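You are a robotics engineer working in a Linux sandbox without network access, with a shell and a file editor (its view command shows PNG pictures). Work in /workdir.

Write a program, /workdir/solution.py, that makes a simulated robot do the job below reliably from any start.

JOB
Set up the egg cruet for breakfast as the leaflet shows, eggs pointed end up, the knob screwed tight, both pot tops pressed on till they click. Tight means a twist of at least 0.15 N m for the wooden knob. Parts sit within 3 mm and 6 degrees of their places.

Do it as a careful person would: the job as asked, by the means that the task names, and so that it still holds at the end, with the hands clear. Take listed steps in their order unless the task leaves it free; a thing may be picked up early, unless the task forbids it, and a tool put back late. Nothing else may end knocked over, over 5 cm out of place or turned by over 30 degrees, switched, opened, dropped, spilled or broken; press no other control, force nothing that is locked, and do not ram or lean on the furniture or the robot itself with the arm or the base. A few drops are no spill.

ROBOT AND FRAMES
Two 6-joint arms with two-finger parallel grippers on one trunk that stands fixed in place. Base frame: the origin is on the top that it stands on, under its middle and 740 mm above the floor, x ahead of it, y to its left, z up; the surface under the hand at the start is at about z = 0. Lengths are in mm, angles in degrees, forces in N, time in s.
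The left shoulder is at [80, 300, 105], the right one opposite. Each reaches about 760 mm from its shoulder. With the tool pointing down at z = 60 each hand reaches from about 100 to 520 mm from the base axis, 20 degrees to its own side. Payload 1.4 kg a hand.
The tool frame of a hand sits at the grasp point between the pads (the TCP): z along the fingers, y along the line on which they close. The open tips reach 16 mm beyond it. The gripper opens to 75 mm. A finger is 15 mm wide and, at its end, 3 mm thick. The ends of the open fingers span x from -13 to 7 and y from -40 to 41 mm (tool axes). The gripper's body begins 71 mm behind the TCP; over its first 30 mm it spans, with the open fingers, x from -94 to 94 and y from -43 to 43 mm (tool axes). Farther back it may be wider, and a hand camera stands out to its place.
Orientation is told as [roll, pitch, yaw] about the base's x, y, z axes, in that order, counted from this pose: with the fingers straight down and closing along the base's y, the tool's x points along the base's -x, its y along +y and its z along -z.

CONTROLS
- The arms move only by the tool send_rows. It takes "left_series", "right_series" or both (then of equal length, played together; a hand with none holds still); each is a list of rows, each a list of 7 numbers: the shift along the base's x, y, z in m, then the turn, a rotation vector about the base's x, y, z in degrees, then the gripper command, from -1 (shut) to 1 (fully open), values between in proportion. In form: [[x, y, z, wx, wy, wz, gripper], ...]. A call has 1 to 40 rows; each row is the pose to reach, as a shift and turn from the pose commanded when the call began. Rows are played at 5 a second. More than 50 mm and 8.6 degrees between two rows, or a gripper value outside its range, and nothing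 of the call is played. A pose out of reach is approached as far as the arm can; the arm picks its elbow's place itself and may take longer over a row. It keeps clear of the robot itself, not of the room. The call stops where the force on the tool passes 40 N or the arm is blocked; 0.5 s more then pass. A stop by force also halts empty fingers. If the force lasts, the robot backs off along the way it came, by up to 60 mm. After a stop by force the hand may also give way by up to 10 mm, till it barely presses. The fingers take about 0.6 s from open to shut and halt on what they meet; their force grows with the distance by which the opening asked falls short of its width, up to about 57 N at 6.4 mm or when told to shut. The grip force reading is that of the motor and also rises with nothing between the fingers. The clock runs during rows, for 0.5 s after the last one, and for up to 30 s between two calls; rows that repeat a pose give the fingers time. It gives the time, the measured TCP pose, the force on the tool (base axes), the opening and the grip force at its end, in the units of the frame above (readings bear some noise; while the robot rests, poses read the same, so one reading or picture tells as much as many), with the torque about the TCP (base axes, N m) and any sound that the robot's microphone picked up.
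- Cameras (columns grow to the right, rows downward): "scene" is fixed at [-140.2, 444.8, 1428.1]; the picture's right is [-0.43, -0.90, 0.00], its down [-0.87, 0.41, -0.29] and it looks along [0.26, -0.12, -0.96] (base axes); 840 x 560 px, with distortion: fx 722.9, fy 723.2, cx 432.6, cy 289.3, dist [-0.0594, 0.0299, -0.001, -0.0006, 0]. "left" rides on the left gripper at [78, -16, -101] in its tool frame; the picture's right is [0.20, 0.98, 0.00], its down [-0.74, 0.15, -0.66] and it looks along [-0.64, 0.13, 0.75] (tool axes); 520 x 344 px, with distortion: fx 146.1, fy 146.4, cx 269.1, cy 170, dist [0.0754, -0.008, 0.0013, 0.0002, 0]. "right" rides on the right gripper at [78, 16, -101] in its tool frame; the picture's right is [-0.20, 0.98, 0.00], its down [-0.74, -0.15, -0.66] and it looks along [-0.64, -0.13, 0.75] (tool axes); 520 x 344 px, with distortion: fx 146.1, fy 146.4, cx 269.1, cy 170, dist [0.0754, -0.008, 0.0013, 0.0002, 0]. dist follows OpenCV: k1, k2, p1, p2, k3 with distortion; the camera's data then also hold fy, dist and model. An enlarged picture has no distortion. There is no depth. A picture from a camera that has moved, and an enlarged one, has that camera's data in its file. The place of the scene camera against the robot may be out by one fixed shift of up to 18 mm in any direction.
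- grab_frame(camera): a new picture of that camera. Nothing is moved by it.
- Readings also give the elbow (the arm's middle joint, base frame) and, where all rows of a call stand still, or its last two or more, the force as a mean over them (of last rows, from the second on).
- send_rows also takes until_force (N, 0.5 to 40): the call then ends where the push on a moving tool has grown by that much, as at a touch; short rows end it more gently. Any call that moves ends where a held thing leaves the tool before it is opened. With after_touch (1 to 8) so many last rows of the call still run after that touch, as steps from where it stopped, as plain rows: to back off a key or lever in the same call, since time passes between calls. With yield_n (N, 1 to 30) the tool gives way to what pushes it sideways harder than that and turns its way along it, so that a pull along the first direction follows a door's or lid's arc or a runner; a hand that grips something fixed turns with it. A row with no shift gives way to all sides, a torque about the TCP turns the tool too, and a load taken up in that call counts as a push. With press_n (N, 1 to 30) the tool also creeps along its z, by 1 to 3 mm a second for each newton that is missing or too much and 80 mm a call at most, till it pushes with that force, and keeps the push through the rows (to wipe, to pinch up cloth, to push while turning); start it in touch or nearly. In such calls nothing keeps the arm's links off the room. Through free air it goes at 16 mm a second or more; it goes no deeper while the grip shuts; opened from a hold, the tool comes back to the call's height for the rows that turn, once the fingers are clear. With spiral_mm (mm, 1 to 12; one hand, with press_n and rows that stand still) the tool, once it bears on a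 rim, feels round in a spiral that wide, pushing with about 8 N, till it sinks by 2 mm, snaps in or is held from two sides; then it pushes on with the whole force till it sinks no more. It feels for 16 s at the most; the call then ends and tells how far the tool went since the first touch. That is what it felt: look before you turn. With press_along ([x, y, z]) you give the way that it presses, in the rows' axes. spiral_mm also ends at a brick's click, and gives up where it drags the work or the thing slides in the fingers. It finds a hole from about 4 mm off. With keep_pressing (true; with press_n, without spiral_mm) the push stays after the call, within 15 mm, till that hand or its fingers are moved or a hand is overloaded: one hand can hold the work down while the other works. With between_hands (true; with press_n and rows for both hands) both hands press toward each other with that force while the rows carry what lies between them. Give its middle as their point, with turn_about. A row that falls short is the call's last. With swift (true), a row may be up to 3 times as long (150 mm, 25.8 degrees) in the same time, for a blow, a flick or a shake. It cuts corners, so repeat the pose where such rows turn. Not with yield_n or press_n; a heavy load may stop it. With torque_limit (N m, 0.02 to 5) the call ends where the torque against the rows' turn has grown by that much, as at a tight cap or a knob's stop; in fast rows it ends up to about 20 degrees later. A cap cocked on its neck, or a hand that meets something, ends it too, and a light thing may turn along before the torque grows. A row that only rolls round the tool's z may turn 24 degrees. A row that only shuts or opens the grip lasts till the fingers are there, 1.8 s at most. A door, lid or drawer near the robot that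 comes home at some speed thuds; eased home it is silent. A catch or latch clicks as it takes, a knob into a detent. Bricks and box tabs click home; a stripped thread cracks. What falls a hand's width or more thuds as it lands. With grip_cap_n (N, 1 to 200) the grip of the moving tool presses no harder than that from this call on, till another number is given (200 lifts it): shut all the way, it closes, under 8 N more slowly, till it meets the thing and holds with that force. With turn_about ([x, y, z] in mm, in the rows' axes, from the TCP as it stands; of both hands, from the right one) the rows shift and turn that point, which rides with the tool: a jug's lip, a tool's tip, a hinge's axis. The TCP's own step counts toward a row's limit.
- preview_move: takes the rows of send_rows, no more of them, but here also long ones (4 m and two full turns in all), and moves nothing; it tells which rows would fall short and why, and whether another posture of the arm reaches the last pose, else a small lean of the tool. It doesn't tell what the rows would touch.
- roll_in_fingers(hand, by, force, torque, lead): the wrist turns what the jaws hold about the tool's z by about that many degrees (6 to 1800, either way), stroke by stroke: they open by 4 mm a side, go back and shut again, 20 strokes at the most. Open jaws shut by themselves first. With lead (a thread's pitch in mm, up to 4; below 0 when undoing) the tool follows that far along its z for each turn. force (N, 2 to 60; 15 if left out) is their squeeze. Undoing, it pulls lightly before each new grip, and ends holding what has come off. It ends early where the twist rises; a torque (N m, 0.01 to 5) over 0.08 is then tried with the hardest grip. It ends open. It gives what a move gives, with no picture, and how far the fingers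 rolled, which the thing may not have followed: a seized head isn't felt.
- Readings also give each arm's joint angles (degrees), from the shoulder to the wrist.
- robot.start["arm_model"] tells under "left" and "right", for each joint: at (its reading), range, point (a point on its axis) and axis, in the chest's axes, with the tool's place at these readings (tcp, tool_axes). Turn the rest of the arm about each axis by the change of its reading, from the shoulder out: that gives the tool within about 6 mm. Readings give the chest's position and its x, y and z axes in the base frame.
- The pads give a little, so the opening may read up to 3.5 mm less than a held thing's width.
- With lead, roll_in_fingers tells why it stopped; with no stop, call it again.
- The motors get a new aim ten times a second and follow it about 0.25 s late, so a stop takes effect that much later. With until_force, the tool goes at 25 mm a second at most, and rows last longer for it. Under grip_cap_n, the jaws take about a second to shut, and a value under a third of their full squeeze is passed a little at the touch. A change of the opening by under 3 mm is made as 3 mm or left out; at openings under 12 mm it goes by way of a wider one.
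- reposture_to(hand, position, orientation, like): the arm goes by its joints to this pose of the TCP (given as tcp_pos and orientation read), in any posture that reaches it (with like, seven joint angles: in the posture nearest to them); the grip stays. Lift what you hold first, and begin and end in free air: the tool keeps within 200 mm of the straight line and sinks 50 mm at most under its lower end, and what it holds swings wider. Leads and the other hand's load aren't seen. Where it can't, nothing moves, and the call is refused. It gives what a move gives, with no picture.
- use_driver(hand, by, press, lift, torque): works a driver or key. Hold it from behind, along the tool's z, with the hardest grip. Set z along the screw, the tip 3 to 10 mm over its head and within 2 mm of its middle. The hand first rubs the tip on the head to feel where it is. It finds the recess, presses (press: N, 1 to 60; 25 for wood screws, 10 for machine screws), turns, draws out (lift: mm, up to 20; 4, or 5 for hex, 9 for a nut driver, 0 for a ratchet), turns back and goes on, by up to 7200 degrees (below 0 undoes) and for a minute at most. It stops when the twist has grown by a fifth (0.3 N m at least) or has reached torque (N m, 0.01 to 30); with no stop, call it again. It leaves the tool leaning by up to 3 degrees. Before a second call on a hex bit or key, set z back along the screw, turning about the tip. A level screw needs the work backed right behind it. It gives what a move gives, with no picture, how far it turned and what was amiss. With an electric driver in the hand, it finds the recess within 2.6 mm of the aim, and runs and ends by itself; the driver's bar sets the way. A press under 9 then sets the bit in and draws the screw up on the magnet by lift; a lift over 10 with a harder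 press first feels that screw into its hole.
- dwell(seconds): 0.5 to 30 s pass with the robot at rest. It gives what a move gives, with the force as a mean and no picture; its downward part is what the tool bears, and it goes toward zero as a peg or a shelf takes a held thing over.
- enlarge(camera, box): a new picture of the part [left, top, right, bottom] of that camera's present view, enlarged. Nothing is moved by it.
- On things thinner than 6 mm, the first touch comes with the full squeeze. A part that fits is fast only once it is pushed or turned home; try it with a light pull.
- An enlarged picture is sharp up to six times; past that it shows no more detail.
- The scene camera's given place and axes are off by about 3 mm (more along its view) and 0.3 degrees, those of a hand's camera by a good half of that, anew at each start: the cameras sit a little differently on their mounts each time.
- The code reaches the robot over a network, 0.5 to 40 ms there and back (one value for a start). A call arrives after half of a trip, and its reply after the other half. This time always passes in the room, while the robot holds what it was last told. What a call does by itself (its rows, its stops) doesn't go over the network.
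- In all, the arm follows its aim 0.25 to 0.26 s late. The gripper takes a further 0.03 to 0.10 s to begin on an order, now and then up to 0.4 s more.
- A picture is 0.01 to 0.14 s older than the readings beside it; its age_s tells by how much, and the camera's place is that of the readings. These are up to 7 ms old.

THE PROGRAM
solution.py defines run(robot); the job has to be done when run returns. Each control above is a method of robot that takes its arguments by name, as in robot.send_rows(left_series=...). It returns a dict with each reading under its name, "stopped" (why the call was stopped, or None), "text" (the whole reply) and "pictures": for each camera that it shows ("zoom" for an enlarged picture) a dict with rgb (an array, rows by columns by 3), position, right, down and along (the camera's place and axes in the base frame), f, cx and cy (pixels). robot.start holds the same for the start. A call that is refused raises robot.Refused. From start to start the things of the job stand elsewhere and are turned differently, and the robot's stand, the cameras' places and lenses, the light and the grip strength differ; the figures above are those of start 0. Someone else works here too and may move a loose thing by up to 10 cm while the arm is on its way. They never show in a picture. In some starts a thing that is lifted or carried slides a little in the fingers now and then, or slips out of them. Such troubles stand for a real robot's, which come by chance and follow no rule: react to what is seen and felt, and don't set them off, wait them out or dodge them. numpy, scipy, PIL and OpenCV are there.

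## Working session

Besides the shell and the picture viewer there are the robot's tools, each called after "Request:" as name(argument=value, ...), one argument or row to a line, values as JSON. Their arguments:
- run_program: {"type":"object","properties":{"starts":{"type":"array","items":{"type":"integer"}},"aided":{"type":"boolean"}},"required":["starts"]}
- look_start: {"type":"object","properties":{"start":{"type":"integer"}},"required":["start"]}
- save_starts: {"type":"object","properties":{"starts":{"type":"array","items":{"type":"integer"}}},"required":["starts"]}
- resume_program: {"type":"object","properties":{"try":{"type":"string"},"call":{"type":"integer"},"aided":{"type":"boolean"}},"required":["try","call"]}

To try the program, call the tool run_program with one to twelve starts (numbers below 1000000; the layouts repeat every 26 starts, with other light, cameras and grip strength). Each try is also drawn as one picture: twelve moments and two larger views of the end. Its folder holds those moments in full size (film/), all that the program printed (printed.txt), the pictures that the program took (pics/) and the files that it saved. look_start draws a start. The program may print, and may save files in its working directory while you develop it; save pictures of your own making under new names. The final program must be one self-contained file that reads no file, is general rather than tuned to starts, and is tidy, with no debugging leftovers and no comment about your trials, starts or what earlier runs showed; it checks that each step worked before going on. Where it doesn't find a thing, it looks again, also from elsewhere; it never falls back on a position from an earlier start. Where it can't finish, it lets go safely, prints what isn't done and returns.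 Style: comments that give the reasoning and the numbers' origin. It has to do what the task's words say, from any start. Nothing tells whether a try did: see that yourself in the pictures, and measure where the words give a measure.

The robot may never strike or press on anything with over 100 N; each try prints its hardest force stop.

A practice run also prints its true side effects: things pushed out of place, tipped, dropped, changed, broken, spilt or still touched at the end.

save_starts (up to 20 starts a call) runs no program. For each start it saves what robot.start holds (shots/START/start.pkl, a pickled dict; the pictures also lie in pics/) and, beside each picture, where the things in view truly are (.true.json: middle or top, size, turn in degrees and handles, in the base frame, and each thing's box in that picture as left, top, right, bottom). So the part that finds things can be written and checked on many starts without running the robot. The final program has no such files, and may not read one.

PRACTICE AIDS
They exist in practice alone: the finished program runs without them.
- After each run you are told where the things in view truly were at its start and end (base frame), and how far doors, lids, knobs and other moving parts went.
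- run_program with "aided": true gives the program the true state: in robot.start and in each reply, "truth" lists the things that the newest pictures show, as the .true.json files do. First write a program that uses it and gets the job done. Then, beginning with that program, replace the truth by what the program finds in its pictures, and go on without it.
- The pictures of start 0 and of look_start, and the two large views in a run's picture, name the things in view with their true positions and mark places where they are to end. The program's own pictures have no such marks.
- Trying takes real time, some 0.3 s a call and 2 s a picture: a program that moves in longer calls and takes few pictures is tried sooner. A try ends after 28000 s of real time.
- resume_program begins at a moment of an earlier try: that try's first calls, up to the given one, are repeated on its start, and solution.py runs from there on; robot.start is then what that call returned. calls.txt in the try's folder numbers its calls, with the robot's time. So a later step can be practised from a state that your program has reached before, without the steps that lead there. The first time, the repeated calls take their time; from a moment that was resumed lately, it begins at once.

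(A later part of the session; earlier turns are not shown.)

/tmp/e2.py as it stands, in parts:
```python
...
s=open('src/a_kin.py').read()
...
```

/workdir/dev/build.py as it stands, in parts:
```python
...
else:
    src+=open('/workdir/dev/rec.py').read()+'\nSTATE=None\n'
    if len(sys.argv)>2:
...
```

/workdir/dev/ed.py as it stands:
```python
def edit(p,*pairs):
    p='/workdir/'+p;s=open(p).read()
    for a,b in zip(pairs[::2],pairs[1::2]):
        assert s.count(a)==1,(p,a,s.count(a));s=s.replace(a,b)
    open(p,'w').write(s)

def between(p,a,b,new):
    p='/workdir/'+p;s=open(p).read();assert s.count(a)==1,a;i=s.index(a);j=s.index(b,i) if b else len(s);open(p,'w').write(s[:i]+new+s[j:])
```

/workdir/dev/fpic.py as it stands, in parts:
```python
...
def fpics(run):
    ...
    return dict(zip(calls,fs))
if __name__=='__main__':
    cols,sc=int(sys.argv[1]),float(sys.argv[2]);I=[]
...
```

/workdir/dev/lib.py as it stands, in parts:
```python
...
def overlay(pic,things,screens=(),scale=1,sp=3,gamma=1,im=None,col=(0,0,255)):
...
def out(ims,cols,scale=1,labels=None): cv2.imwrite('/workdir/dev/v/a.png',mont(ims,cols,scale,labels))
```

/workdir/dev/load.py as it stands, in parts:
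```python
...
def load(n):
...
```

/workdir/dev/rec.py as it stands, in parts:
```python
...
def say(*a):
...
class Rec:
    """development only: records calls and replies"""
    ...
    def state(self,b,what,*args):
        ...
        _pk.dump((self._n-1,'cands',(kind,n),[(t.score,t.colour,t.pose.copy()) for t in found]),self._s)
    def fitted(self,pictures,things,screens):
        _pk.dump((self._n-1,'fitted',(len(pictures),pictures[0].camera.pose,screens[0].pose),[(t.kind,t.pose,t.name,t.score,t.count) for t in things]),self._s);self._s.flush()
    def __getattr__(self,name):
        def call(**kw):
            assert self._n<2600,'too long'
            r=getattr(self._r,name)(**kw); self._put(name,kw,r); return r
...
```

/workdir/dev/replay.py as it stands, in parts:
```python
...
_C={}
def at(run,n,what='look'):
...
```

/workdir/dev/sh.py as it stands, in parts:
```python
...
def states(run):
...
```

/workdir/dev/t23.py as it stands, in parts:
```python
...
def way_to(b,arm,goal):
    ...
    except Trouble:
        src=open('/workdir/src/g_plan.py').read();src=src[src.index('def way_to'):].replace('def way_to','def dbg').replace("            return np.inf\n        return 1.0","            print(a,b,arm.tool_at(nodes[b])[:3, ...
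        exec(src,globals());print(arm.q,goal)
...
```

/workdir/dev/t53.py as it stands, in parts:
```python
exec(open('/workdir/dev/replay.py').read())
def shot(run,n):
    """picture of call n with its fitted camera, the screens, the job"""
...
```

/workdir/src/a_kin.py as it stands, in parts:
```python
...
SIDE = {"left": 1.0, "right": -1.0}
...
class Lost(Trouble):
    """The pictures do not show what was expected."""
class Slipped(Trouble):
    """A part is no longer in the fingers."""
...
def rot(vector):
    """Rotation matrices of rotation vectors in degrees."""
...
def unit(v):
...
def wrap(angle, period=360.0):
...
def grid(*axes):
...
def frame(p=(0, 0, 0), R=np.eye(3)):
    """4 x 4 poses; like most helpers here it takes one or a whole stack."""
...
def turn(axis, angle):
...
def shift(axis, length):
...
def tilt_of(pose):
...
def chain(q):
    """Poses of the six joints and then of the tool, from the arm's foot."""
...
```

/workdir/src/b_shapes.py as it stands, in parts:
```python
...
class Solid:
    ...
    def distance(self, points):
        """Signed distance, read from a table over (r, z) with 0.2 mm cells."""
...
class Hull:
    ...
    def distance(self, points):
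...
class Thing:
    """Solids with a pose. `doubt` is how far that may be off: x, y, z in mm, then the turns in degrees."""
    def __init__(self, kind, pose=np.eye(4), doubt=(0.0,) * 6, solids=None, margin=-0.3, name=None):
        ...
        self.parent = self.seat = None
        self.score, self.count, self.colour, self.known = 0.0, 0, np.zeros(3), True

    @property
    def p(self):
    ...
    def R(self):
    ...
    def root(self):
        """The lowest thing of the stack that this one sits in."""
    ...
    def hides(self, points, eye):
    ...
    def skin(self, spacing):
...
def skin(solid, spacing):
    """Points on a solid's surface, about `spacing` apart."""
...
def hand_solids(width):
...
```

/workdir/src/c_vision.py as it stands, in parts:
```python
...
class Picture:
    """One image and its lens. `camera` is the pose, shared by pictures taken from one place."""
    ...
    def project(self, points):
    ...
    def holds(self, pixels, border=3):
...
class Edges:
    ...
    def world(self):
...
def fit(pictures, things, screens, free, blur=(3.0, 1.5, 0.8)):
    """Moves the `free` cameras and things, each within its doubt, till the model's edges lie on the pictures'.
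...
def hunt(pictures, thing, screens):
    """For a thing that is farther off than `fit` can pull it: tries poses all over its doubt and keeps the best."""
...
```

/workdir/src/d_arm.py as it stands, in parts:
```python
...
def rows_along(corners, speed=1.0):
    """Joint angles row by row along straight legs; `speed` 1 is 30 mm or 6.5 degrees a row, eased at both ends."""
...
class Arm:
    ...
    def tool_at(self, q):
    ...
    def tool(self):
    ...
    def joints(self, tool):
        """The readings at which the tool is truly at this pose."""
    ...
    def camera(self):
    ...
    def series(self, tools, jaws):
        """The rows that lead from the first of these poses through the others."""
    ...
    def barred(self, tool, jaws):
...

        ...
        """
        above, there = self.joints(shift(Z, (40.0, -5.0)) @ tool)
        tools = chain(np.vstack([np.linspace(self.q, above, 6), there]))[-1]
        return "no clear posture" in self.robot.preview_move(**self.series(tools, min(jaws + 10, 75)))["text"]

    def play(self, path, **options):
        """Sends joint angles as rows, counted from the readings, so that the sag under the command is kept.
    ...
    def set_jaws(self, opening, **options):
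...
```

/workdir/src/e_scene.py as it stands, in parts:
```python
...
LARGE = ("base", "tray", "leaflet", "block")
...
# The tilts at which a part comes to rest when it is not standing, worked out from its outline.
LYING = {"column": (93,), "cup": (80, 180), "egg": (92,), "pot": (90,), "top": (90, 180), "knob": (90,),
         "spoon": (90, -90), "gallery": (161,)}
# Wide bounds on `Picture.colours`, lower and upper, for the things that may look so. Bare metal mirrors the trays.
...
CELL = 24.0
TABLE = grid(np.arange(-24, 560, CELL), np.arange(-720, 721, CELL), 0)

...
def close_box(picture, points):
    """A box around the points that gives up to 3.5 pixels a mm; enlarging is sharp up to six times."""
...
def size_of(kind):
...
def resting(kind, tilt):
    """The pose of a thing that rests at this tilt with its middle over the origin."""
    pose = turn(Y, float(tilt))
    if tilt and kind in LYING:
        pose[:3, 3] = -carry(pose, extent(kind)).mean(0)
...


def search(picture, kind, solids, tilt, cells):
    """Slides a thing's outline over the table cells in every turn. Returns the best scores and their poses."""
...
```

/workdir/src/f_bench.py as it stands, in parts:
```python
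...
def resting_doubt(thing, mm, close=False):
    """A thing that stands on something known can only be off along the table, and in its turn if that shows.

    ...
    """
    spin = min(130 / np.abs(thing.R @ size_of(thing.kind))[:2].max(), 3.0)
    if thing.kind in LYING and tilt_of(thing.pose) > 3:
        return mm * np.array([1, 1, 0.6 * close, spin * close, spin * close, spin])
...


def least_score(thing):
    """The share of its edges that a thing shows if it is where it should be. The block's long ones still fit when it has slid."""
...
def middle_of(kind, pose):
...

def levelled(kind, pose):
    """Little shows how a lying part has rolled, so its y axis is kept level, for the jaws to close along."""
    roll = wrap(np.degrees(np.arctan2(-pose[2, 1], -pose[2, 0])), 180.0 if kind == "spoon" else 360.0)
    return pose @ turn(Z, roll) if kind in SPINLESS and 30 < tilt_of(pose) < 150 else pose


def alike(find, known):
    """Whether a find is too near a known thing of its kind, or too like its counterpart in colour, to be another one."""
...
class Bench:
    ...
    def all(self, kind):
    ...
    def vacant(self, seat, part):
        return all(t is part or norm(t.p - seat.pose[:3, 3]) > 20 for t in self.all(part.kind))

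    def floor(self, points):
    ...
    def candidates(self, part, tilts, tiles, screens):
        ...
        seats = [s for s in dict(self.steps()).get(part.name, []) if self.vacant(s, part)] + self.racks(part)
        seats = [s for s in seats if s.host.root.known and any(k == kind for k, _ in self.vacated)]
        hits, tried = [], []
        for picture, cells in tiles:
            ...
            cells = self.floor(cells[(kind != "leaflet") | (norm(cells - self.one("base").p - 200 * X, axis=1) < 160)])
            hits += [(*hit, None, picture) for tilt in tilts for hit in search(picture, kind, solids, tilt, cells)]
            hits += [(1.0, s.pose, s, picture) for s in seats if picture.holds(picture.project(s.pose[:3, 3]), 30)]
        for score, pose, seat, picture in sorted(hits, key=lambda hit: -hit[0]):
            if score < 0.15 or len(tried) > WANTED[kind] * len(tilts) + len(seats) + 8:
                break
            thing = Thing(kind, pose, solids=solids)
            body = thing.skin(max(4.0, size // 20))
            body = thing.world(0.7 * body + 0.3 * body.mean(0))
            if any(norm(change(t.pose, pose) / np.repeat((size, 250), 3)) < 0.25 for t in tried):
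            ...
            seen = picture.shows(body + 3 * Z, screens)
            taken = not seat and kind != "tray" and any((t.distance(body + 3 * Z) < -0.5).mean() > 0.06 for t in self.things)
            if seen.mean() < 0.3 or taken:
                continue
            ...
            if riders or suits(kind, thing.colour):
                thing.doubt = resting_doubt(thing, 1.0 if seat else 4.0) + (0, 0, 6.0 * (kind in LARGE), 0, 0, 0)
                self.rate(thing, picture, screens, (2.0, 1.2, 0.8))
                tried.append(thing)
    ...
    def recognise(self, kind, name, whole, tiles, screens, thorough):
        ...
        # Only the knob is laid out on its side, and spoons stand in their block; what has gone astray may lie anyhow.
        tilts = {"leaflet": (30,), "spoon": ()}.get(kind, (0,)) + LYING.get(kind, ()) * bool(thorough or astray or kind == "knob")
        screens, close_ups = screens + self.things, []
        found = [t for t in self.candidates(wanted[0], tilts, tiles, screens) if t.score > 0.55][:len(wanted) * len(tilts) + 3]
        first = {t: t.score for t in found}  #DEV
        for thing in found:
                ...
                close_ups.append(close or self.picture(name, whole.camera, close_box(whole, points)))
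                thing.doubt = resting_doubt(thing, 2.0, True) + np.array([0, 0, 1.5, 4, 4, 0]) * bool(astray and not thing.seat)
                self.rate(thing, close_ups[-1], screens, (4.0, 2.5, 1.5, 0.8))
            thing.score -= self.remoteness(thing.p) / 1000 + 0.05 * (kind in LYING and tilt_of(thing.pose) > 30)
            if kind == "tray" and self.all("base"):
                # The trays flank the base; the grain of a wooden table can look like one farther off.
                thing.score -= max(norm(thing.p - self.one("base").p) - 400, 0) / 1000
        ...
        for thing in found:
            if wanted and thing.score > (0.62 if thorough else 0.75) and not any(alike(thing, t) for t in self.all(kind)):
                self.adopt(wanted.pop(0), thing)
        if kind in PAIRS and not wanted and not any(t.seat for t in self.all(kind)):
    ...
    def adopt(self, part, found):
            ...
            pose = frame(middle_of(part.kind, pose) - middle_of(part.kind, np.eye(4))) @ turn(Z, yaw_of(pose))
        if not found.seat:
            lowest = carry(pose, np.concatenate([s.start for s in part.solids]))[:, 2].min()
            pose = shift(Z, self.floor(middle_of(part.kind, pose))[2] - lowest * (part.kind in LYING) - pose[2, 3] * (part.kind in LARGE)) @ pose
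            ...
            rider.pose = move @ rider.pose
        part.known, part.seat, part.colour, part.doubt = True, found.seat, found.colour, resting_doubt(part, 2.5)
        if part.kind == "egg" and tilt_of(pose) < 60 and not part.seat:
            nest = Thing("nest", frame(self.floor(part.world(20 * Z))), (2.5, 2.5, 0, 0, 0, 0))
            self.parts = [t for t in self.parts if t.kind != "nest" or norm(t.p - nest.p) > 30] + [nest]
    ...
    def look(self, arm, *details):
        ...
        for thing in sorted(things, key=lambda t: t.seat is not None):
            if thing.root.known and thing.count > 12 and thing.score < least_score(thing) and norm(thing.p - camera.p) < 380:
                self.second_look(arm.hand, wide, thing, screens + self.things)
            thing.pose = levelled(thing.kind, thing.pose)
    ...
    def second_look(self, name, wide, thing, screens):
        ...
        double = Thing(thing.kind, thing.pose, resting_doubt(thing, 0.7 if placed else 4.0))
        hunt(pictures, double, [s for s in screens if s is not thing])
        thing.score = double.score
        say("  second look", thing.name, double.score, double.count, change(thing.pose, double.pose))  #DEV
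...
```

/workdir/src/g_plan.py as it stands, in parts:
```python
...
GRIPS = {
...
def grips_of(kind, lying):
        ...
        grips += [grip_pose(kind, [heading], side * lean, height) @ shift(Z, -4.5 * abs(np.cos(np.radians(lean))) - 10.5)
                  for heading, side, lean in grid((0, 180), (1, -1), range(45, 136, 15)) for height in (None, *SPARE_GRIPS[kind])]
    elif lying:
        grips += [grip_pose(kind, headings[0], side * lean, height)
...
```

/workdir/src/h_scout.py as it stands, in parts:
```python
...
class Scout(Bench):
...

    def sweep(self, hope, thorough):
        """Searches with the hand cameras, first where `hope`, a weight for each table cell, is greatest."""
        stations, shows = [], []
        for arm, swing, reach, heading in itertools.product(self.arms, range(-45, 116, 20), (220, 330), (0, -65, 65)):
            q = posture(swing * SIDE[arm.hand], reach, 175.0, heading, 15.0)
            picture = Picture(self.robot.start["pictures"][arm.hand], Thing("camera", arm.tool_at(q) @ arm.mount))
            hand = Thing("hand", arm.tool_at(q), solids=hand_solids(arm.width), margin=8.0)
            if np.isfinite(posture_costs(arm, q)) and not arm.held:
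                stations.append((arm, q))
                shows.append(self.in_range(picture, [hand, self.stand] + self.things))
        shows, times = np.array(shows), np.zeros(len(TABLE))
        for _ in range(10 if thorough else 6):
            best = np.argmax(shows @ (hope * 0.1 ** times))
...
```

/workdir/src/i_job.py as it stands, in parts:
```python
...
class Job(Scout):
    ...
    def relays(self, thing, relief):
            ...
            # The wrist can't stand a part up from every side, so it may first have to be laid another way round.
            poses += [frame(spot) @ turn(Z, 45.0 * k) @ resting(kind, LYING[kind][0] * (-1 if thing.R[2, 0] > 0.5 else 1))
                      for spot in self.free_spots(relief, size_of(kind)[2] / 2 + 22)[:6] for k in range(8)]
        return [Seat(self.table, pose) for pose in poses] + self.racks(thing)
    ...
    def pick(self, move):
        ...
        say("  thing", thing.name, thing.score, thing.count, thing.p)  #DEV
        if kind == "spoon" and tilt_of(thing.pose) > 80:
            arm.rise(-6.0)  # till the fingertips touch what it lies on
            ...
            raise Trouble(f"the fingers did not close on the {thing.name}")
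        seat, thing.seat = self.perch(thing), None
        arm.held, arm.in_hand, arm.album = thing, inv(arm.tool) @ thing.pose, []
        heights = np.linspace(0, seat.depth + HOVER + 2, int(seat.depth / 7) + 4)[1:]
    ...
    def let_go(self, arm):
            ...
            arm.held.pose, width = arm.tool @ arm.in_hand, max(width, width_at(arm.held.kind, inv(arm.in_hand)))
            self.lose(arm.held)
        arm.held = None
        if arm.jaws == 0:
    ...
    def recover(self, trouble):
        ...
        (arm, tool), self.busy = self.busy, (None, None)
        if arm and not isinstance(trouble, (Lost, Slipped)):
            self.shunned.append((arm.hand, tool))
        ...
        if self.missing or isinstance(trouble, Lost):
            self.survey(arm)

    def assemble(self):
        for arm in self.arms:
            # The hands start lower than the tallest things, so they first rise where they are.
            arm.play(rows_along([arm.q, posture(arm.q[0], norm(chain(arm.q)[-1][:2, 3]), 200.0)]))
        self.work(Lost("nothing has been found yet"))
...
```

```bash
cd /workdir; export OMP_NUM_THREADS=1; python - <<'E'
exec(open('dev/ed.py').read())
edit('src/b_shapes.py','''        self.score, self.count, self.colour, self.known = 0.0, 0, np.zeros(3), True
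''','''        self.score, self.count, self.colour, self.known, self.fallen = 0.0, 0, np.zeros(3), True, False
''')
edit('src/e_scene.py','''"knob": (90,),
         "spoon": (90, -90), "gallery": (161,)}''','''"knob": (90, 180),
         "spoon": (90, -90, 85, -85), "gallery": (180,)}''',
'np.arange(-720, 721, CELL)','np.arange(-816, 817, CELL)',
'''    """The pose of a thing that rests at this tilt with its middle over the origin."""
    pose = turn(Y, float(tilt))
''','''    """The pose of a thing that rests at this tilt with its middle over the origin. At 85 degrees a spoon is on its edge."""
    pose = turn(Y, float(tilt)) @ turn(Z, 90.0 * (abs(tilt) == 85))
''')
edit('src/f_bench.py',
'''    if thing.kind in LYING and tilt_of(thing.pose) > 3:''','''    if thing.fallen or thing.kind in LYING and tilt_of(thing.pose) > 3:''',
'''def levelled(kind, pose):
    """Little shows how a lying part has rolled, so its y axis is kept level, for the jaws to close along."""
    roll = wrap(np.degrees(np.arctan2(-pose[2, 1], -pose[2, 0])), 180.0 if kind == "spoon" else 360.0)
''','''def prop_up(pictures, thing, screens):
    """A fallen part may rest on a rim or peg: tilted, and nearer along the line of sight. That must fit clearly better."""
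    middle, spread = middle_of(thing.kind, thing.pose), np.eye(6)
    spread[:3, 2], spread[:3, 3:] = unit(pictures[0].camera.p - middle), np.radians(np.cross(np.eye(3), thing.p - middle)).T
    double = Thing(thing.kind, thing.pose)
    for mm in (4.0, 2.0):
        double.doubt = mm * spread * np.r_[1, 1, 2, np.full(3, 180 / size_of(thing.kind).max())]
        hunt(pictures, double, screens)
    if double.score > fit(pictures, [thing], screens, [thing]) + 0.08:
        thing.pose, thing.score, thing.count = double.pose, double.score, double.count


def end_for_end(thing):
    double, middle = copy.copy(thing), frame(middle_of(thing.kind, thing.pose))
    double.pose = middle @ turn(Z, 180.0) @ inv(middle) @ thing.pose
    return double


def levelled(kind, pose):
    """Little shows how a lying part has rolled, so one of its axes is kept level, for the jaws to close along."""
    roll = wrap(np.degrees(np.arctan2(-pose[2, 1], -pose[2, 0])), 90.0 if kind == "spoon" else 360.0)
''',
'''        return all(t is part or norm(t.p - seat.pose[:3, 3]) > 20 for t in self.all(part.kind))
''','''        return all(t is part or norm(middle_of(t.kind, t.pose) - middle_of(t.kind, seat.pose)) > 20 for t in self.all(part.kind))
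''',
'''            hits += [(*hit, None, picture) for tilt in tilts for hit in search(picture, kind, solids, tilt, cells)]
            hits += [(1.0, s.pose, s, picture) for s in seats if picture.holds(picture.project(s.pose[:3, 3]), 30)]
''','''            hits += [(*hit, None, picture) for tilt in tilts for hit in search(picture, kind, solids, tilt, cells)]
            shown = [s for s in seats if picture.holds(picture.project(s.pose[:3, 3]), 30)]
            hits += [(1.0, s.pose, s, picture) for s in shown]
            if kind == "egg" and shown:
                # A cup or nest holds an egg at any tilt.
                cells = np.array([s.pose[:3, 3] for s in shown])
                hits += [(*hit, None, picture) for tilt in range(30, 181, 30) for hit in search(picture, kind, solids, tilt, cells)]
''',
'''            taken = not seat and kind != "tray" and any((t.distance(body + 3 * Z) < -0.5).mean() > 0.06 for t in self.things)
''','''            raised = body + (12 if part.fallen else 3) * Z
            taken = not seat and kind != "tray" and any((t.distance(raised) < -0.5).mean() > 0.06 for t in self.things)
''',
'''                thing.doubt = resting_doubt(thing, 1.0 if seat else 4.0) + (0, 0, 6.0 * (kind in LARGE), 0, 0, 0)
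''','''                thing.fallen = part.fallen and not seat
                thing.doubt = resting_doubt(thing, 1.0 if seat else 4.0, thing.fallen) + (0, 0, 6.0 * (kind in LARGE), 0, 0, 0)
''',
'''        tilts = {"leaflet": (30,), "spoon": ()}.get(kind, (0,)) + LYING.get(kind, ()) * bool(thorough or astray or kind == "knob")
        screens, close_ups = screens + self.things, []
        found = [t for t in self.candidates(wanted[0], tilts, tiles, screens) if t.score > 0.55][:len(wanted) * len(tilts) + 3]
''','''        tilts = {"leaflet": (30,), "spoon": (), "knob": (0, 90)}.get(kind, (0,))
        tilts = sorted({*tilts, *LYING.get(kind, ()) * bool(thorough or astray)})
        screens, close_ups = screens + self.things, []
        found = self.candidates(max(wanted, key=lambda t: t.fallen), tilts, tiles, screens)
        found = [t for t in found if t.score > (0.45 if t.fallen else 0.55)][:len(wanted) * len(tilts) + 3]
        found += [end_for_end(t) for t in found[:3] if kind in ("egg", "column", "pot") and tilt_of(t.pose) > 30]
''',
'''                thing.doubt = resting_doubt(thing, 2.0, True) + np.array([0, 0, 1.5, 4, 4, 0]) * bool(astray and not thing.seat)
                self.rate(thing, close_ups[-1], screens, (4.0, 2.5, 1.5, 0.8))
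''','''                thing.doubt = resting_doubt(thing, 2.0, True) + np.array([0, 0, 1.5, 4, 4, 0]) * bool(astray and not thing.seat)
                if thing.fallen:
                    prop_up(close_ups[-1:], thing, screens)
                self.rate(thing, close_ups[-1], screens, (4.0, 2.5, 1.5, 0.8))
''',
'''        if not found.seat:
            lowest =''','''        if not (found.seat or found.fallen):
            lowest =''',
'''        part.known, part.seat, part.colour, part.doubt = True, found.seat, found.colour, resting_doubt(part, 2.5)
        if part.kind == "egg" and tilt_of(pose) < 60 and not part.seat:
''','''        part.known, part.seat, part.colour, part.fallen = True, found.seat, found.colour, found.fallen
        part.doubt = resting_doubt(part, 2.5)
        if part.kind == "egg" and tilt_of(pose) < 60 and not (part.seat or part.fallen):
''',
'''            if thing.root.known and thing.count > 12 and thing.score < least_score(thing) and norm(thing.p - camera.p) < 380:
''','''            doubtful = thing.count > 12 and thing.score < least_score(thing) + 0.3 * thing.fallen
            if thing.root.known and doubtful and norm(thing.p - camera.p) < 380:
''',
'''        hunt(pictures, double, [s for s in screens if s is not thing])
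''','''        screens = [s for s in screens if s is not thing]
        hunt(pictures, double, screens)
        if thing.fallen:
            prop_up(pictures, double, screens)
''')
edit('src/g_plan.py','''                  for heading, side, lean in grid((0, 180), (1, -1), range(45, 136, 15)) for height in (None, *SPARE_GRIPS[kind])]
''','''                  for heading, side, lean in grid(range(0, 360, 90), (1, -1), range(45, 136, 15))
                  for height in [None] + [*SPARE_GRIPS[kind]] * (heading in (0, 180))]
''')
edit('src/i_job.py','''        if kind == "spoon" and tilt_of(thing.pose) > 80:''','''        if kind == "spoon" and tilt_of(thing.pose) > 70:''',
'''        seat, thing.seat = self.perch(thing), None
''','''        seat, thing.seat, thing.fallen = self.perch(thing), None, False
''',
'''            self.lose(arm.held)
        arm.held = None''','''            arm.held.fallen = True
            self.lose(arm.held)
        arm.held = None''',
'''        if arm and not isinstance(trouble, (Lost, Slipped)):''','''        if arm and not isinstance(trouble, Slipped):''',
'''            poses += [frame(spot) @ turn(Z, 45.0 * k) @ resting(kind, LYING[kind][0] * (-1 if thing.R[2, 0] > 0.5 else 1))
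''','''            lying = max((resting(kind, tilt) for tilt in LYING[kind] if tilt < 180), key=lambda pose: pose[2, :3] @ thing.R[2])
            poses += [frame(spot) @ turn(Z, 45.0 * k) @ lying
''')
edit('src/d_arm.py','''        above, there = self.joints(shift(Z, (40.0, -5.0)) @ tool)
        tools = chain(np.vstack([np.linspace(self.q, above, 6), there]))[-1]
        return "no clear posture" in self.robot.preview_move(**self.series(tools, min(jaws + 10, 75)))["text"]
''','''        above, *down = self.joints(shift(Z, (40.0, 6.0, -5.0)) @ tool)
        tools = chain(np.vstack([np.linspace(self.q, above, 6), down]))[-1]
        answer = self.robot.preview_move(**self.series(tools, min(jaws + 10, 75)))["text"]
        return "no clear posture" in answer or "(row 6: the arm would meet" in answer
''')
E
cat dev/lib.py | head -20; cat runs/040_start250/pics/$(python -c "
__name__='x'
exec(open('dev/fpic.py').read());print(os.path.basename(fpics('40_250')[605])[:-4])").json | tr -d ' \n'; grep -n -E "DROP|cand|TROUBLE" runs/039_start245/say.txt | sed -n 12,24p | cut -c1-200
```

```text
import sys,glob,json,time;sys.path.insert(0,'/workdir/dev')
for _f in sorted(glob.glob('/workdir/src/*.py')): exec(compile(open(_f).read(),_f,'exec'))
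from load import *
def overlay(pic,things,screens=(),scale=1,sp=3,gamma=1,im=None,col=(0,0,255)):
    if im is None: im=cv2.resize((np.clip(pic.rgb[:,:,::-1]/255,0,1)**gamma*255).astype(np.uint8),None,fx=scale,fy=scale,interpolation=cv2.INTER_CUBIC)
    for u in Edges(pic,things,screens,sp).pixels:
        x,y=np.round((u+.5)*scale-.5).astype(int);im[y,x]=col
        if scale>1.5: im[y:y+2,x:x+2]=col
    return im
def out(ims,cols,scale=1,labels=None): cv2.imwrite('/workdir/dev/v/a.png',mont(ims,cols,scale,labels))
{"position":[186.0,-178.2,261.8],"right":[-0.401,0.9088,0.1153],"down":[0.4051,0.063,0.9121],"along":[0.8216,0.4125,-0.3934],"f":621.0,"cx":342.7,"cy":686.1,"age_s":0.025}15:17 cand knob 0.55>0.49@470,-490/0 0.68>0.38@478,-476/90
41:46 cand tray 0.85>0.85@279,-176/0 0.72>0.72@191,-177/0
42:54 cand top 1.16>1.36@255,-202/0 1.04>1.14@255,-268/0
49:75 cand knob 1.11>1.27@144,-197/88 0.57>0.38@158,-222/0
104:139 DROP cup [289.44 357.06  92.19]
106:141 TROUBLE the cup has slipped out 
109:148 cand cup 0.66>0.53@292,356/84
127:211 cand cup 0.65>0.60@294,353/74
173:332 TROUBLE the fingers did not close on the cup 
207:372 TROUBLE the cup is not where it was 
209:378 cand cup 0.98>1.13@220,373/1
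288:462 TROUBLE found no cup 
293:472 cand cup 1.11>1.14@308,377/79
```

```bash
cd /workdir; export OMP_NUM_THREADS=1; cat > dev/t54.py <<'E'
# t54.py RUN CALL ...: replays the first hand scan after a slip, with the nearest recorded enlargements
exec(open('/workdir/dev/replay.py').read())
def rescan(run,n):
    job,(h,_)=at(run,n);L,S=_C[run];s=[x for x in S if x[1]=='look' and x[0]>=n][0];job,(h,_)=at(run,s[0]+1);k=s[0]+1;Z_=[]
    while L[k+1+len(Z_)][1]=='enlarge': Z_.append(L[k+1+len(Z_)])
    r=job.robot;r.grab_frame=lambda **kw:L[k][3];r.enlarge=lambda camera,box:min(Z_,key=lambda z:norm(np.subtract(z[2]['box'],box)))[3];r.cands=lambda *a:0
    miss=list(job.missing)
    for t in miss: t.fallen=True
    t0=time.time();job.hand_scan(job.arms[h=='right'],cKDTree([t.p*(1,1,0) for t in miss]).query(TABLE)[0]<150,False)
    print(run,n,'%.0fs'%(time.time()-t0),[(t.name,t.known,middle_of(t.kind,t.pose).round(1),round(tilt_of(t.pose))) for t in miss])
    cam=r.last[0][0].camera;t=miss[0];P=[Picture(z[3]['pictures']['zoom'],cam) for z in Z_];p=max(P,key=lambda p:p.f[0]*p.holds(p.project(middle_of(t.kind,t.pose))))
    return overlay(p,[t],[],sp=4,gamma=.75,col=(0,255,0) if t.known else (0,0,255))
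if __name__=='__main__':
    A=sys.argv[1:];out([rescan(r,int(n)) for r,n in zip(A[::2],A[1::2])],3,.85,[r+' '+n for r,n in zip(A[::2],A[1::2])])
E
rm -f dev/v/a.png; python dev/t54.py 39_245 141 39_240 494 39_241 557 39_242 681 39_243 388 39_244 842 2>&1 | grep -v look | cut -c1-330
```

```text
0 cand cup 0.77>0.50@293,356/82
39_245 141 2s [('cup', False, array([290.1, 357.4, 117.5]), 0)]
0 cand egg 0.85>0.93@290,147/154 0.70>0.91@301,129/26 0.85>0.88@284,129/141 0.76>0.85@287,144/159 0.76>0.85@284,145/153 0.47>0.40@316,133/78
39_240 494 5s [('egg', True, array([295.7, 137. ,  65.1]), 154)]
0 cand egg 1.12>1.40@444,493/28 0.77>1.40@445,490/26 1.02>1.36@428,475/151 0.95>1.35@427,477/152 0.95>1.10@431,487/166 0.87>1.03@429,477/166 1.02>1.01@431,478/171
39_241 557 5s [('egg', True, array([435.5, 483. ,  29.8]), 28)]
0 cand knob 0.96>1.43@307,5/31 0.77>1.33@308,7/35 0.60>1.17@286,24/138 0.52>-0.05@303,91/98
39_242 681 3s [('knob', True, array([301.2,  11.2,   8.6]), 31)]
0 cand top 0.86>1.00@392,76/115 0.56>0.90@389,85/31 0.56>0.68@397,73/29 0.80>0.65@389,77/86 0.51>0.42@449,51/120 0.51>-0.05@518,171/85
39_243 388 4s [('silver', True, array([387.7,  84.5,  16.3]), 115)]
39_244 842 0s [('spoon', False, array([ 399.5, -258.6,  266.3]), 10)]
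Traceback (most recent call last):
  File "/workdir/dev/t54.py", line 14, in <module>
    A=sys.argv[1:];out([rescan(r,int(n)) for r,n in zip(A[::2],A[1::2])],3,.85,[r+' '+n for r,n in zip(A[::2],A[1::2])])
                        ~~~~~~^^^^^^^^^^
  File "/workdir/dev/t54.py", line 11, in rescan
    cam=r.last[0][0].camera;t=miss[0];P=[Picture(z[3]['pictures']['zoom'],cam) for z in Z_];p=max(P,key=lambda p:p.f[0]*p.holds(p.project(middle_of(t.kind,t.pose))))
                                                                                              ~~~^^^^^^^^^^^^^^^^^^^^^^^^^^^^^^^^^^^^^^^^^^^^^^^^^^^^^^^^^^^^^^^^^^^^
ValueError: max() iterable argument is empty
```

View /workdir/dev/v/a.png

```text
The path /workdir/dev/v/a.png does not exist. Please provide a valid path.
```

```bash
cd /workdir; export OMP_NUM_THREADS=1; python - <<'E'
exec(open('dev/ed.py').read())
edit('dev/t54.py','r.cands=lambda *a:0','F=[];r.cands=lambda k,f,n:F.extend(f)','t=miss[0];P=','t=F[0];t.known=miss[0].known;P=')
E
rm -f dev/v/a.png; python dev/t54.py 39_245 141 39_240 494 39_241 557 39_242 681 39_243 388 2>&1 | grep -v -E "look|cand" | cut -c1-330
```

```text
39_245 141 2s [('cup', False, array([290.1, 357.4, 117.5]), 0)]
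39_240 494 6s [('egg', True, array([295.7, 137. ,  65.1]), 154)]
39_241 557 5s [('egg', True, array([435.5, 483. ,  29.8]), 28)]
39_242 681 3s [('knob', True, array([301.2,  11.2,   8.6]), 31)]
39_243 388 5s [('silver', True, array([387.7,  84.5,  16.3]), 115)]
```

View /workdir/dev/v/a.png

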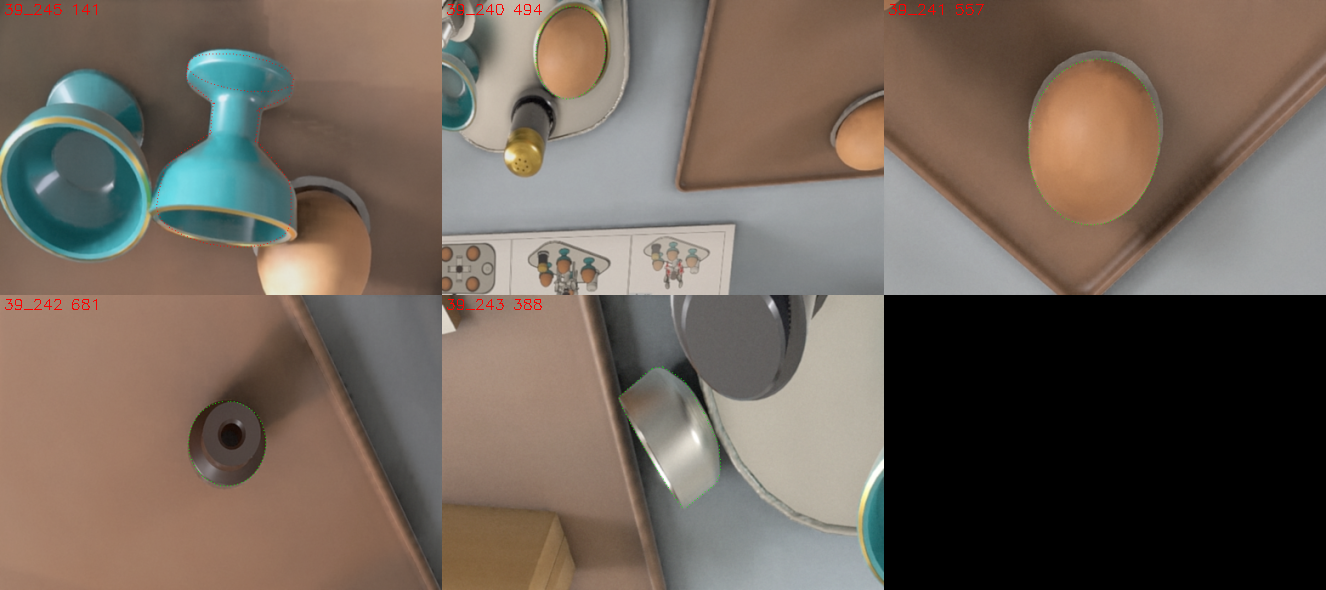

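```bash
cd /workdir; export OMP_NUM_THREADS=1; python - <<'E'
exec(open('dev/ed.py').read())
between('src/f_bench.py','def prop_up(','def levelled(','''def fit_anyhow(pictures, thing, screens):
    """Fits a fallen part, which may be propped up on anything, to pictures from several sides, starting every way round."""
    kind, cameras = thing.kind, {p.camera: p.camera.pose for p in pictures}

    def attempt(pose, blur):
        for camera, was in cameras.items():
            camera.pose, camera.doubt = was, np.array([1.0, 1.0, 1.0, 0, 0, 0])
        thing.pose, thing.doubt = pose, np.array([8.0, 8.0, 8.0, 12, 12, 12])
        return fit(pictures, [thing], screens, [thing, *cameras], blur), thing.pose

    # The search has already told which way a long part points on the table.
    long = size_of(kind)[2] > 60
    axes = rot(np.outer([0] if long else range(0, 180, 45), Z)) @ unit(np.cross(Z, thing.R[:, 2] + 0.01 * X))
    turns = frame(R=rot(np.multiply.outer(range(0, 360, 20 if long else 30), axes))).reshape(-1, 1, 4, 4)
    middle, rolls = frame(middle_of(kind, thing.pose)), turn(Z, np.arange(0, 360, 90 if kind == "spoon" else 360))
    starts = (middle @ turns @ inv(middle) @ thing.pose @ rolls).reshape(-1, 4, 4)
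    for blur, keep in (((16, 9), 12), ((6, 4, 2.5), 5), ((2.5, 1.5, 0.8), 1), ((1.5, 0.8), 1)):
        starts = [pose for _, pose in sorted((attempt(pose, blur) for pose in starts), key=lambda result: -result[0])[:keep]]


''')
edit('src/f_bench.py',
'''for tilt in range(30, 181, 30) for hit''','''for tilt in (45, 90) for hit''',
'''        found += [end_for_end(t) for t in found[:3] if kind in ("egg", "column", "pot") and tilt_of(t.pose) > 30]
''','',
'''                if thing.fallen:
                    prop_up(close_ups[-1:], thing, screens)
''','',
'''            doubtful = thing.count > 12 and thing.score < least_score(thing) + 0.3 * thing.fallen
            if thing.root.known and doubtful and norm(thing.p - camera.p) < 380:
''','''            if thing.root.known and thing.count > 12 and thing.score < least_score(thing) and norm(thing.p - camera.p) < 380:
''',
'''        screens = [s for s in screens if s is not thing]
        hunt(pictures, double, screens)
        if thing.fallen:
            prop_up(pictures, double, screens)
''','''        hunt(pictures, double, [s for s in screens if s is not thing])
''',
'''            if wanted and thing.score > (0.62 if thorough else 0.75) and not any(alike(thing, t) for t in self.all(kind)):
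''','''            # A fallen part is examined afterwards, so a weaker find will do.
            enough = (0.62 if thorough else 0.75) - 0.12 * thing.fallen
            if wanted and thing.score > enough and not any(alike(thing, t) for t in self.all(kind)):
''',
'''        seats = [s for s in seats if s.host.root.known and any(k == kind for k, _ in self.vacated)]
''','''        astray = any(k == kind for k, _ in self.vacated)
        seats = [s for s in seats if s.host.root.known and astray]
''',
'''                thing.fallen = part.fallen and not seat
''','''                thing.fallen = not seat and bool(part.fallen or astray and kind in LYING and tilt_of(pose) > 3)
''')
edit('src/h_scout.py','''    def sweep(self, hope, thorough):
        """Searches with the hand cameras, first where `hope`, a weight for each table cell, is greatest."""
        stations, shows = [], []
        for arm, swing, reach, heading in itertools.product(self.arms, range(-45, 116, 20), (220, 330), (0, -65, 65)):
            q = posture(swing * SIDE[arm.hand], reach, 175.0, heading, 15.0)
            picture = Picture(self.robot.start["pictures"][arm.hand], Thing("camera", arm.tool_at(q) @ arm.mount))
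            hand = Thing("hand", arm.tool_at(q), solids=hand_solids(arm.width), margin=8.0)
            if np.isfinite(posture_costs(arm, q)) and not arm.held:
                stations.append((arm, q))
                shows.append(self.in_range(picture, [hand, self.stand] + self.things))
        shows, times = np.array(shows), np.zeros(len(TABLE))
''','''    def stations(self, reaches, judge):
        """Postures above everything on the table for the empty hands, and what judge(picture, screens) says of the view from each."""
        stations, verdicts = [], []
        for arm, swing, reach, heading in itertools.product(self.arms, range(-45, 116, 20), reaches, (0, -65, 65)):
            q = posture(swing * SIDE[arm.hand], reach, 175.0, heading, 15.0)
            picture = Picture(self.robot.start["pictures"][arm.hand], Thing("camera", arm.tool_at(q) @ arm.mount))
            hand = Thing("hand", arm.tool_at(q), solids=hand_solids(arm.width), margin=8.0)
            if np.isfinite(posture_costs(arm, q)) and not arm.held:
                stations.append((arm, q))
                verdicts.append(judge(picture, [hand, self.stand] + self.things))
        return stations, np.array(verdicts)

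    def examine(self, thing):
        """A single outline fits a fallen part lying in several ways, so it is looked at from three sides."""
        points, middle, pictures = thing.world(thing.skin(6.0)), middle_of(thing.kind, thing.pose), []

        def judge(picture, screens):
            sight = picture.camera.p - middle
            seen = picture.shows(points + 6 * Z, screens).mean() * picture.holds(picture.project(points), 15).all()
            return np.r_[unit(sight), seen ** 2 / norm(sight)]

        # Meanwhile it must not serve the camera as a landmark.
        thing.known = False
        stations, views = self.stations((220, 300, 380), judge)
        for _ in range(3):
            best = np.argmax(views[:, 3])
            arm, q = stations[best]
            self.park(self.other(arm))
            self.travel(arm, q)
            (wide,), _ = self.look(arm)
            pictures.append(self.picture(arm.hand, wide.camera, close_box(wide, middle + 1.3 * (points - middle))))
            views[:, 3] *= np.minimum(norm(views[:, :3] - views[best, :3], axis=1), 0.9)
        say("  examine", thing.name, middle, tilt_of(thing.pose), [unit(p.camera.p - middle) for p in pictures])  #DEV
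        fit_anyhow(pictures, thing, [t for t in self.things if any(t.hides(points, p.camera.p).any() for p in pictures)])
        say("  EXAMINED", thing.name, thing.score, thing.count, middle_of(thing.kind, thing.pose), tilt_of(thing.pose))  #DEV
        self.robot.examined(pictures, thing)  #DEV
        thing.known, thing.pose, thing.doubt = True, levelled(thing.kind, thing.pose), resting_doubt(thing, 1.0, True)
        if thing.score < least_score(thing):
            self.lose(thing)
            raise Lost(f"what was taken for the {thing.name} is something else")

    def sweep(self, hope, thorough):
        """Searches with the hand cameras, first where `hope`, a weight for each table cell, is greatest."""
        (stations, shows), times = self.stations((220, 330), self.in_range), np.zeros(len(TABLE))
''')
edit('src/i_job.py','''            self.survey(arm)

''','''            self.survey(arm)
        for thing in self.things:
            if thing.fallen:
                self.examine(thing)

''')
edit('dev/rec.py','''    def fitted(self''','''    def examined(self,pictures,t):
        _pk.dump((self._n-1,'examined',[p.camera.pose for p in pictures],(t.kind,t.pose,t.score)),self._s);self._s.flush()
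    def fitted(self''')
E
cat > dev/m_drop.py <<'E'
class Clumsy(Job):
    """practice only: lets every part go once in mid air, to try the recovery; gives a part up early and goes on"""
    def follow(s,arm,corners):
        if arm.held and arm.held not in s.dropped and arm.held.kind in s.kinds:
            s.dropped.append(arm.held);name=arm.held.name
            R=rows_along(corners,.7);arm.play(R[:s.rng.integers(3,9) if s.rng.random()<.8 else s.rng.integers(3,max(len(R),4))]);say('DROP',name,(arm.tool@arm.in_hand)[:3,3])
            arm.set_jaws(arm.width+12);arm.set_jaws(0.);arm.rest=np.eye(4);s.bad=0
            raise Slipped(f'the {name} has slipped out')
        Job.follow(s,arm,corners)
    def open_steps(s):
        for name,things,seats in Job.open_steps(s):
            things=[t for t in things if t not in s.given];seats=[x for x in seats if x.host.root.known and x.host.root.kind=='base']
            if name in('gallery','knob','spoon') and any(t.kind in('column','gallery') for t in s.given): continue
            if seats and (things or any(name in(t.name,t.kind) and not t.known and t not in s.given for t in s.parts)): yield name,things,seats
    @property
    def missing(s): return [t for t in Job.missing.fget(s) if t not in s.given]
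    def examine(s,t):
        if t not in s.given: Job.examine(s,t)
    def recover(s,trouble):
        s.bad+=4 if isinstance(trouble,Hopeless) else 1
        if s.bad>=6 or isinstance(trouble,Hopeless):
            G=[t for t in s.parts if (t.fallen or not t.known and t.kind in GRIPS) and t not in s.given]
            for t in G:
                say('GIVEN UP',t.name,middle_of(t.kind,t.pose),tilt_of(t.pose));s.given.append(t);t.known=t.known or 'no hand' in str(trouble)
            s.bad=0
        Job.recover(s,trouble)
def run(robot):
    import traceback,resource
    global print
    robot=Rec(robot);Clumsy.given=[];job=Clumsy(robot);job.rng=np.random.default_rng(int(abs(sum(robot.start['pictures']['scene']['position']))*100))
    job.dropped,job.bad,job.tight,job.kinds=[],0,True,list(GRIPS);print=lambda *a:0
    try:
        job.assemble()
        job.finish()
    except Exception: say(traceback.format_exc())
    robot.state(job,'bring','end');say("cpu",_time.process_time(),resource.getrusage(0).ru_maxrss//1024,"MB")
    raise SystemError('practice build')
E
sed -i 's/self._n<2600/self._n<3200/' dev/rec.py; python dev/build.py m_drop.py
```

```text
2282 lines
```

```bash
cd /workdir; export OMP_NUM_THREADS=1; cat > dev/t55.py <<'E'
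__name__='x';exec(open('/workdir/dev/t53.py').read())
I=[]
for run,ns in(('39_245',(148,211)),('39_244',(879,937,1297))):
    S=[shot(run,n) for n in ns];P=[s[0] for s in S];x=[x for x in _C[run][1] if x[1]=='cands' and x[0]==ns[-1]][0]
    t=Thing(x[2][0],x[3][0][2]);t0=time.time();fit_anyhow(P,t,[]);print(time.time()-t0,t.score,middle_of(t.kind,t.pose),tilt_of(t.pose),t.R[2])
    I+=[overlay(p,[t],[],sp=4,gamma=.75,col=(0,0,255)) for p in P]
out(I,3,.8,list('abcde'))
E
rm -f dev/v/a.png; python dev/t55.py
```

```text
2.8605804443359375 0.5778172690643105 [308.94 360.19  32.84] 45.107433938494616 [-0.52  0.48  0.71]
5.675628900527954 0.5310633976162179 [ 317.03 -259.76    9.64] 87.3809327692447 [ 0.73 -0.68  0.05]
```

View /workdir/dev/v/a.png

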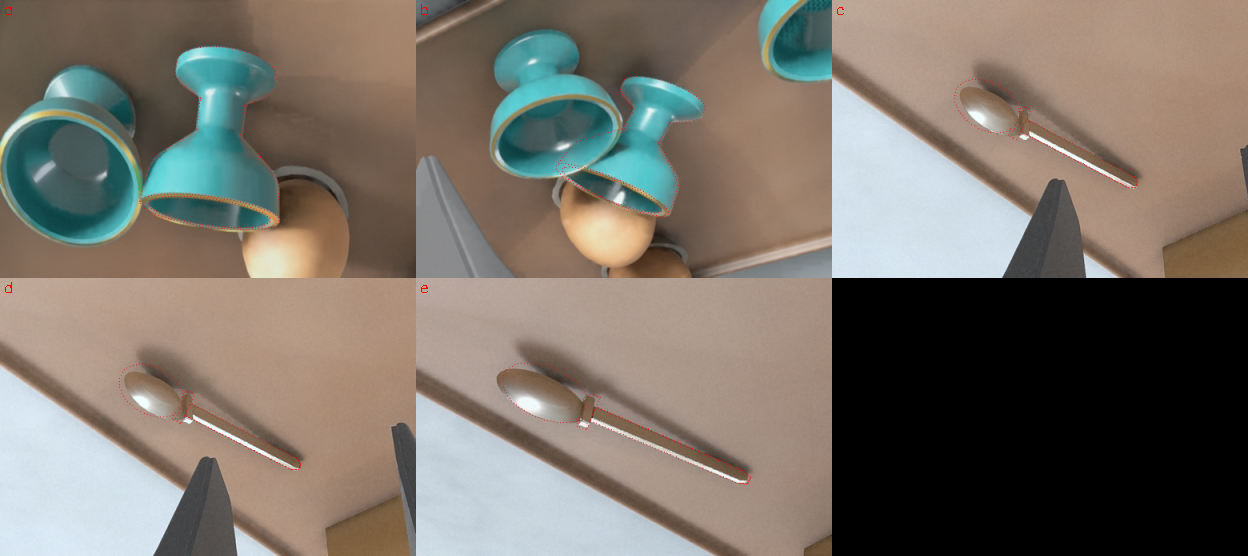

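```bash
cd /workdir; export OMP_NUM_THREADS=1; cat > dev/t56.py <<'E'
__name__='x';exec(open('/workdir/dev/t53.py').read())
run,ns='39_244',(879,937,1297)
S=[shot(run,n) for n in ns];P=[s[0] for s in S];x=[x for x in _C[run][1] if x[1]=='cands' and x[0]==ns[-1]][0];C={p.camera:p.camera.pose for p in P}
for blurs in([(16,9),(6,4,2.5),(2.5,1.5,.8)],[(9,6),(4,2.5),(2.5,1.5,.8)]):
  for roll in range(0,360,45):
    t=Thing('spoon',x[3][0][2]@turn(Z,float(roll)));o=[]
    for b in blurs:
        for c,w in C.items(): c.pose,c.doubt=w,np.array([1,1,1,0,0,0.])
        t.doubt=np.array([8,8,8,12,12,12.]);o.append((round(fit(P,[t],[],[t,*C],b),2),round(np.degrees(np.arctan2(-t.R[2,1],-t.R[2,0])))))
    print(roll,*[f'{a}/{b}' for a,b in o],middle_of('spoon',t.pose),tilt_of(t.pose).round())
E
python dev/t56.py
```

```text
0 0.72/154 0.6/134 0.51/137 [ 316.92 -259.96    9.46] 88.0
45 0.8/89 0.8/89 0.76/90 [ 315.31 -256.11   13.56] 85.0
90 0.72/47 0.51/57 0.28/62 [ 317.06 -264.72    2.65] 86.0
135 0.72/26 0.49/27 0.27/27 [ 312.03 -253.43   19.38] 82.0
180 0.72/-8 0.55/-9 0.29/-8 [ 314.91 -257.95   11.26] 91.0
225 0.73/-110 0.55/-104 0.46/-91 [ 314.98 -259.36   10.97] 90.0
270 0.72/-121 0.56/-101 0.4/-92 [ 317.25 -262.53    6.93] 93.0
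315 0.72/-147 0.61/-134 0.4/-132 [ 322.   -270.55    0.85] 90.0
0 0.67/137 0.63/130 0.5/138 [ 316.34 -259.5    10.09] 88.0
45 0.78/93 0.81/89 0.75/90 [ 315.3  -256.1    13.57] 85.0
90 0.67/47 0.49/46 0.37/49 [ 321.9  -270.19   -0.65] 95.0
135 0.69/-2 0.56/-9 0.29/-9 [ 315.65 -258.81   10.22] 92.0
180 0.69/-9 0.56/-9 0.29/-9 [ 315.47 -258.43   10.64] 92.0
225 0.76/-84 0.62/-81 0.35/-70 [ 317.77 -261.16    8.53] 87.0
270 0.65/-119 0.51/-123 0.37/-130 [ 317.63 -269.2     2.76] 95.0
315 0.68/-149 0.52/-151 0.37/-152 [ 312.74 -256.39   14.99] 88.0
```

```bash
cd /workdir; export OMP_NUM_THREADS=1; python - <<'E'
exec(open('dev/ed.py').read())
between('src/f_bench.py','    # The search has already told which way','    for blur, keep in','''    # The search has already told along which line a long part lies.
    headings, tilts = ([0], np.r_[-40:41:20, 140:221:20]) if size_of(kind)[2] > 60 else (np.r_[0:180:45], np.r_[0:360:30])
    axes = rot(np.outer(headings, Z)) @ unit(np.cross(Z, thing.R[:, 2] + 0.01 * X))
    turns = frame(R=rot(np.multiply.outer(tilts, axes))).reshape(-1, 1, 4, 4)
    middle, rolls = frame(middle_of(kind, thing.pose)), turn(Z, np.arange(0, 360, 45 if kind == "spoon" else 360))
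    starts = (middle @ turns @ inv(middle) @ thing.pose @ rolls).reshape(-1, 4, 4)
''')
E
python dev/t55.py; python dev/build.py m_drop.py; cat > dev/ex.py <<'E'
# ex.py scale RUN [call ...] RUN ...: the three views of each examination with the fit
__name__='x';exec(open('/workdir/dev/sh.py').read())
I=[];lab=[];A=sys.argv[2:]
for i,run in enumerate(A):
    if '_' not in run: continue
    want=[]
    for a in A[i+1:]:
        if '_' in a: break
        want.append(int(a))
    L,P=load(run)
    for n,_,cams,(kind,pose,score) in [s for s in states(run) if s[1]=='examined']:
        if want and n not in want: continue
        ks=[k for k in range(n,0,-1) if L[k][1]=='enlarge' and (k==n or L[k+1][1]=='send_rows')][:3][::-1]
        for k,c in zip(ks,cams):
            p=Picture(P[k],Thing('camera',c));im=overlay(p,[Thing(kind,pose)],[],scale=2,sp=5,gamma=.75,col=(0,255,0));x,y=np.clip(p.project(middle_of(kind,pose))*2,344,(1040-344,344)).astype(int)
            I.append(im[:,x-344:x+344]);lab.append(f'{run} {n} {score:.2f} t{tilt_of(pose):.0f}')
out(I,6,float(sys.argv[1]),lab)
E
cat > dev/dsum.py <<'E'
# dsum.py RUN: what became of each drop
import sys,glob,re
for d in sorted(glob.glob('/workdir/runs/%03d_*%s/say.txt'%(int(sys.argv[1]),sys.argv[2] if len(sys.argv)>2 else ''))):
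    print('\n==',d.split('/')[3],end='')
    for l in open(d):
        w=l.split()
        if len(w)<2: continue
        if w[1]=='DROP': print('\n'+w[0],w[2],end=':')
        elif w[1]=='EXAMINED': print(f' x{w[0]}({w[3]},t{float(w[-1]):.0f})',end='')
        elif w[1]=='MOVE': print(f' m{float(w[4]):.0f}'+'>'*('RELAY' in l),end='')
        elif w[1]=='PLACED': print(' P',end='')
        elif w[1]=='TROUBLE' and 'slipped' not in l or w[1]=='GIVEN': print(' ['+w[0],' '.join(x for x in w[1+(w[1]!='GIVEN'):] if x not in('the','hand','does','is','it','its','to'))[:45]+']',end='')
        elif 'left the tool' in l: print(f' [{w[0]} SLIP]',end='')
        elif '!!' in l and 'force' in l: print(f' [{w[0]} FORCE]',end='')
        elif w[1]=='cpu' or 'Error' in l: print('\n',l.strip(),end='')
print()
E
```

```text
2.5913562774658203 0.5778172690643105 [308.94 360.19  32.84] 45.107433938494616 [-0.52  0.48  0.71]
6.623991966247559 0.7537774882398066 [ 315.33 -256.14   13.53] 84.9969792807753 [-0.01 -1.    0.09]
2282 lines
```

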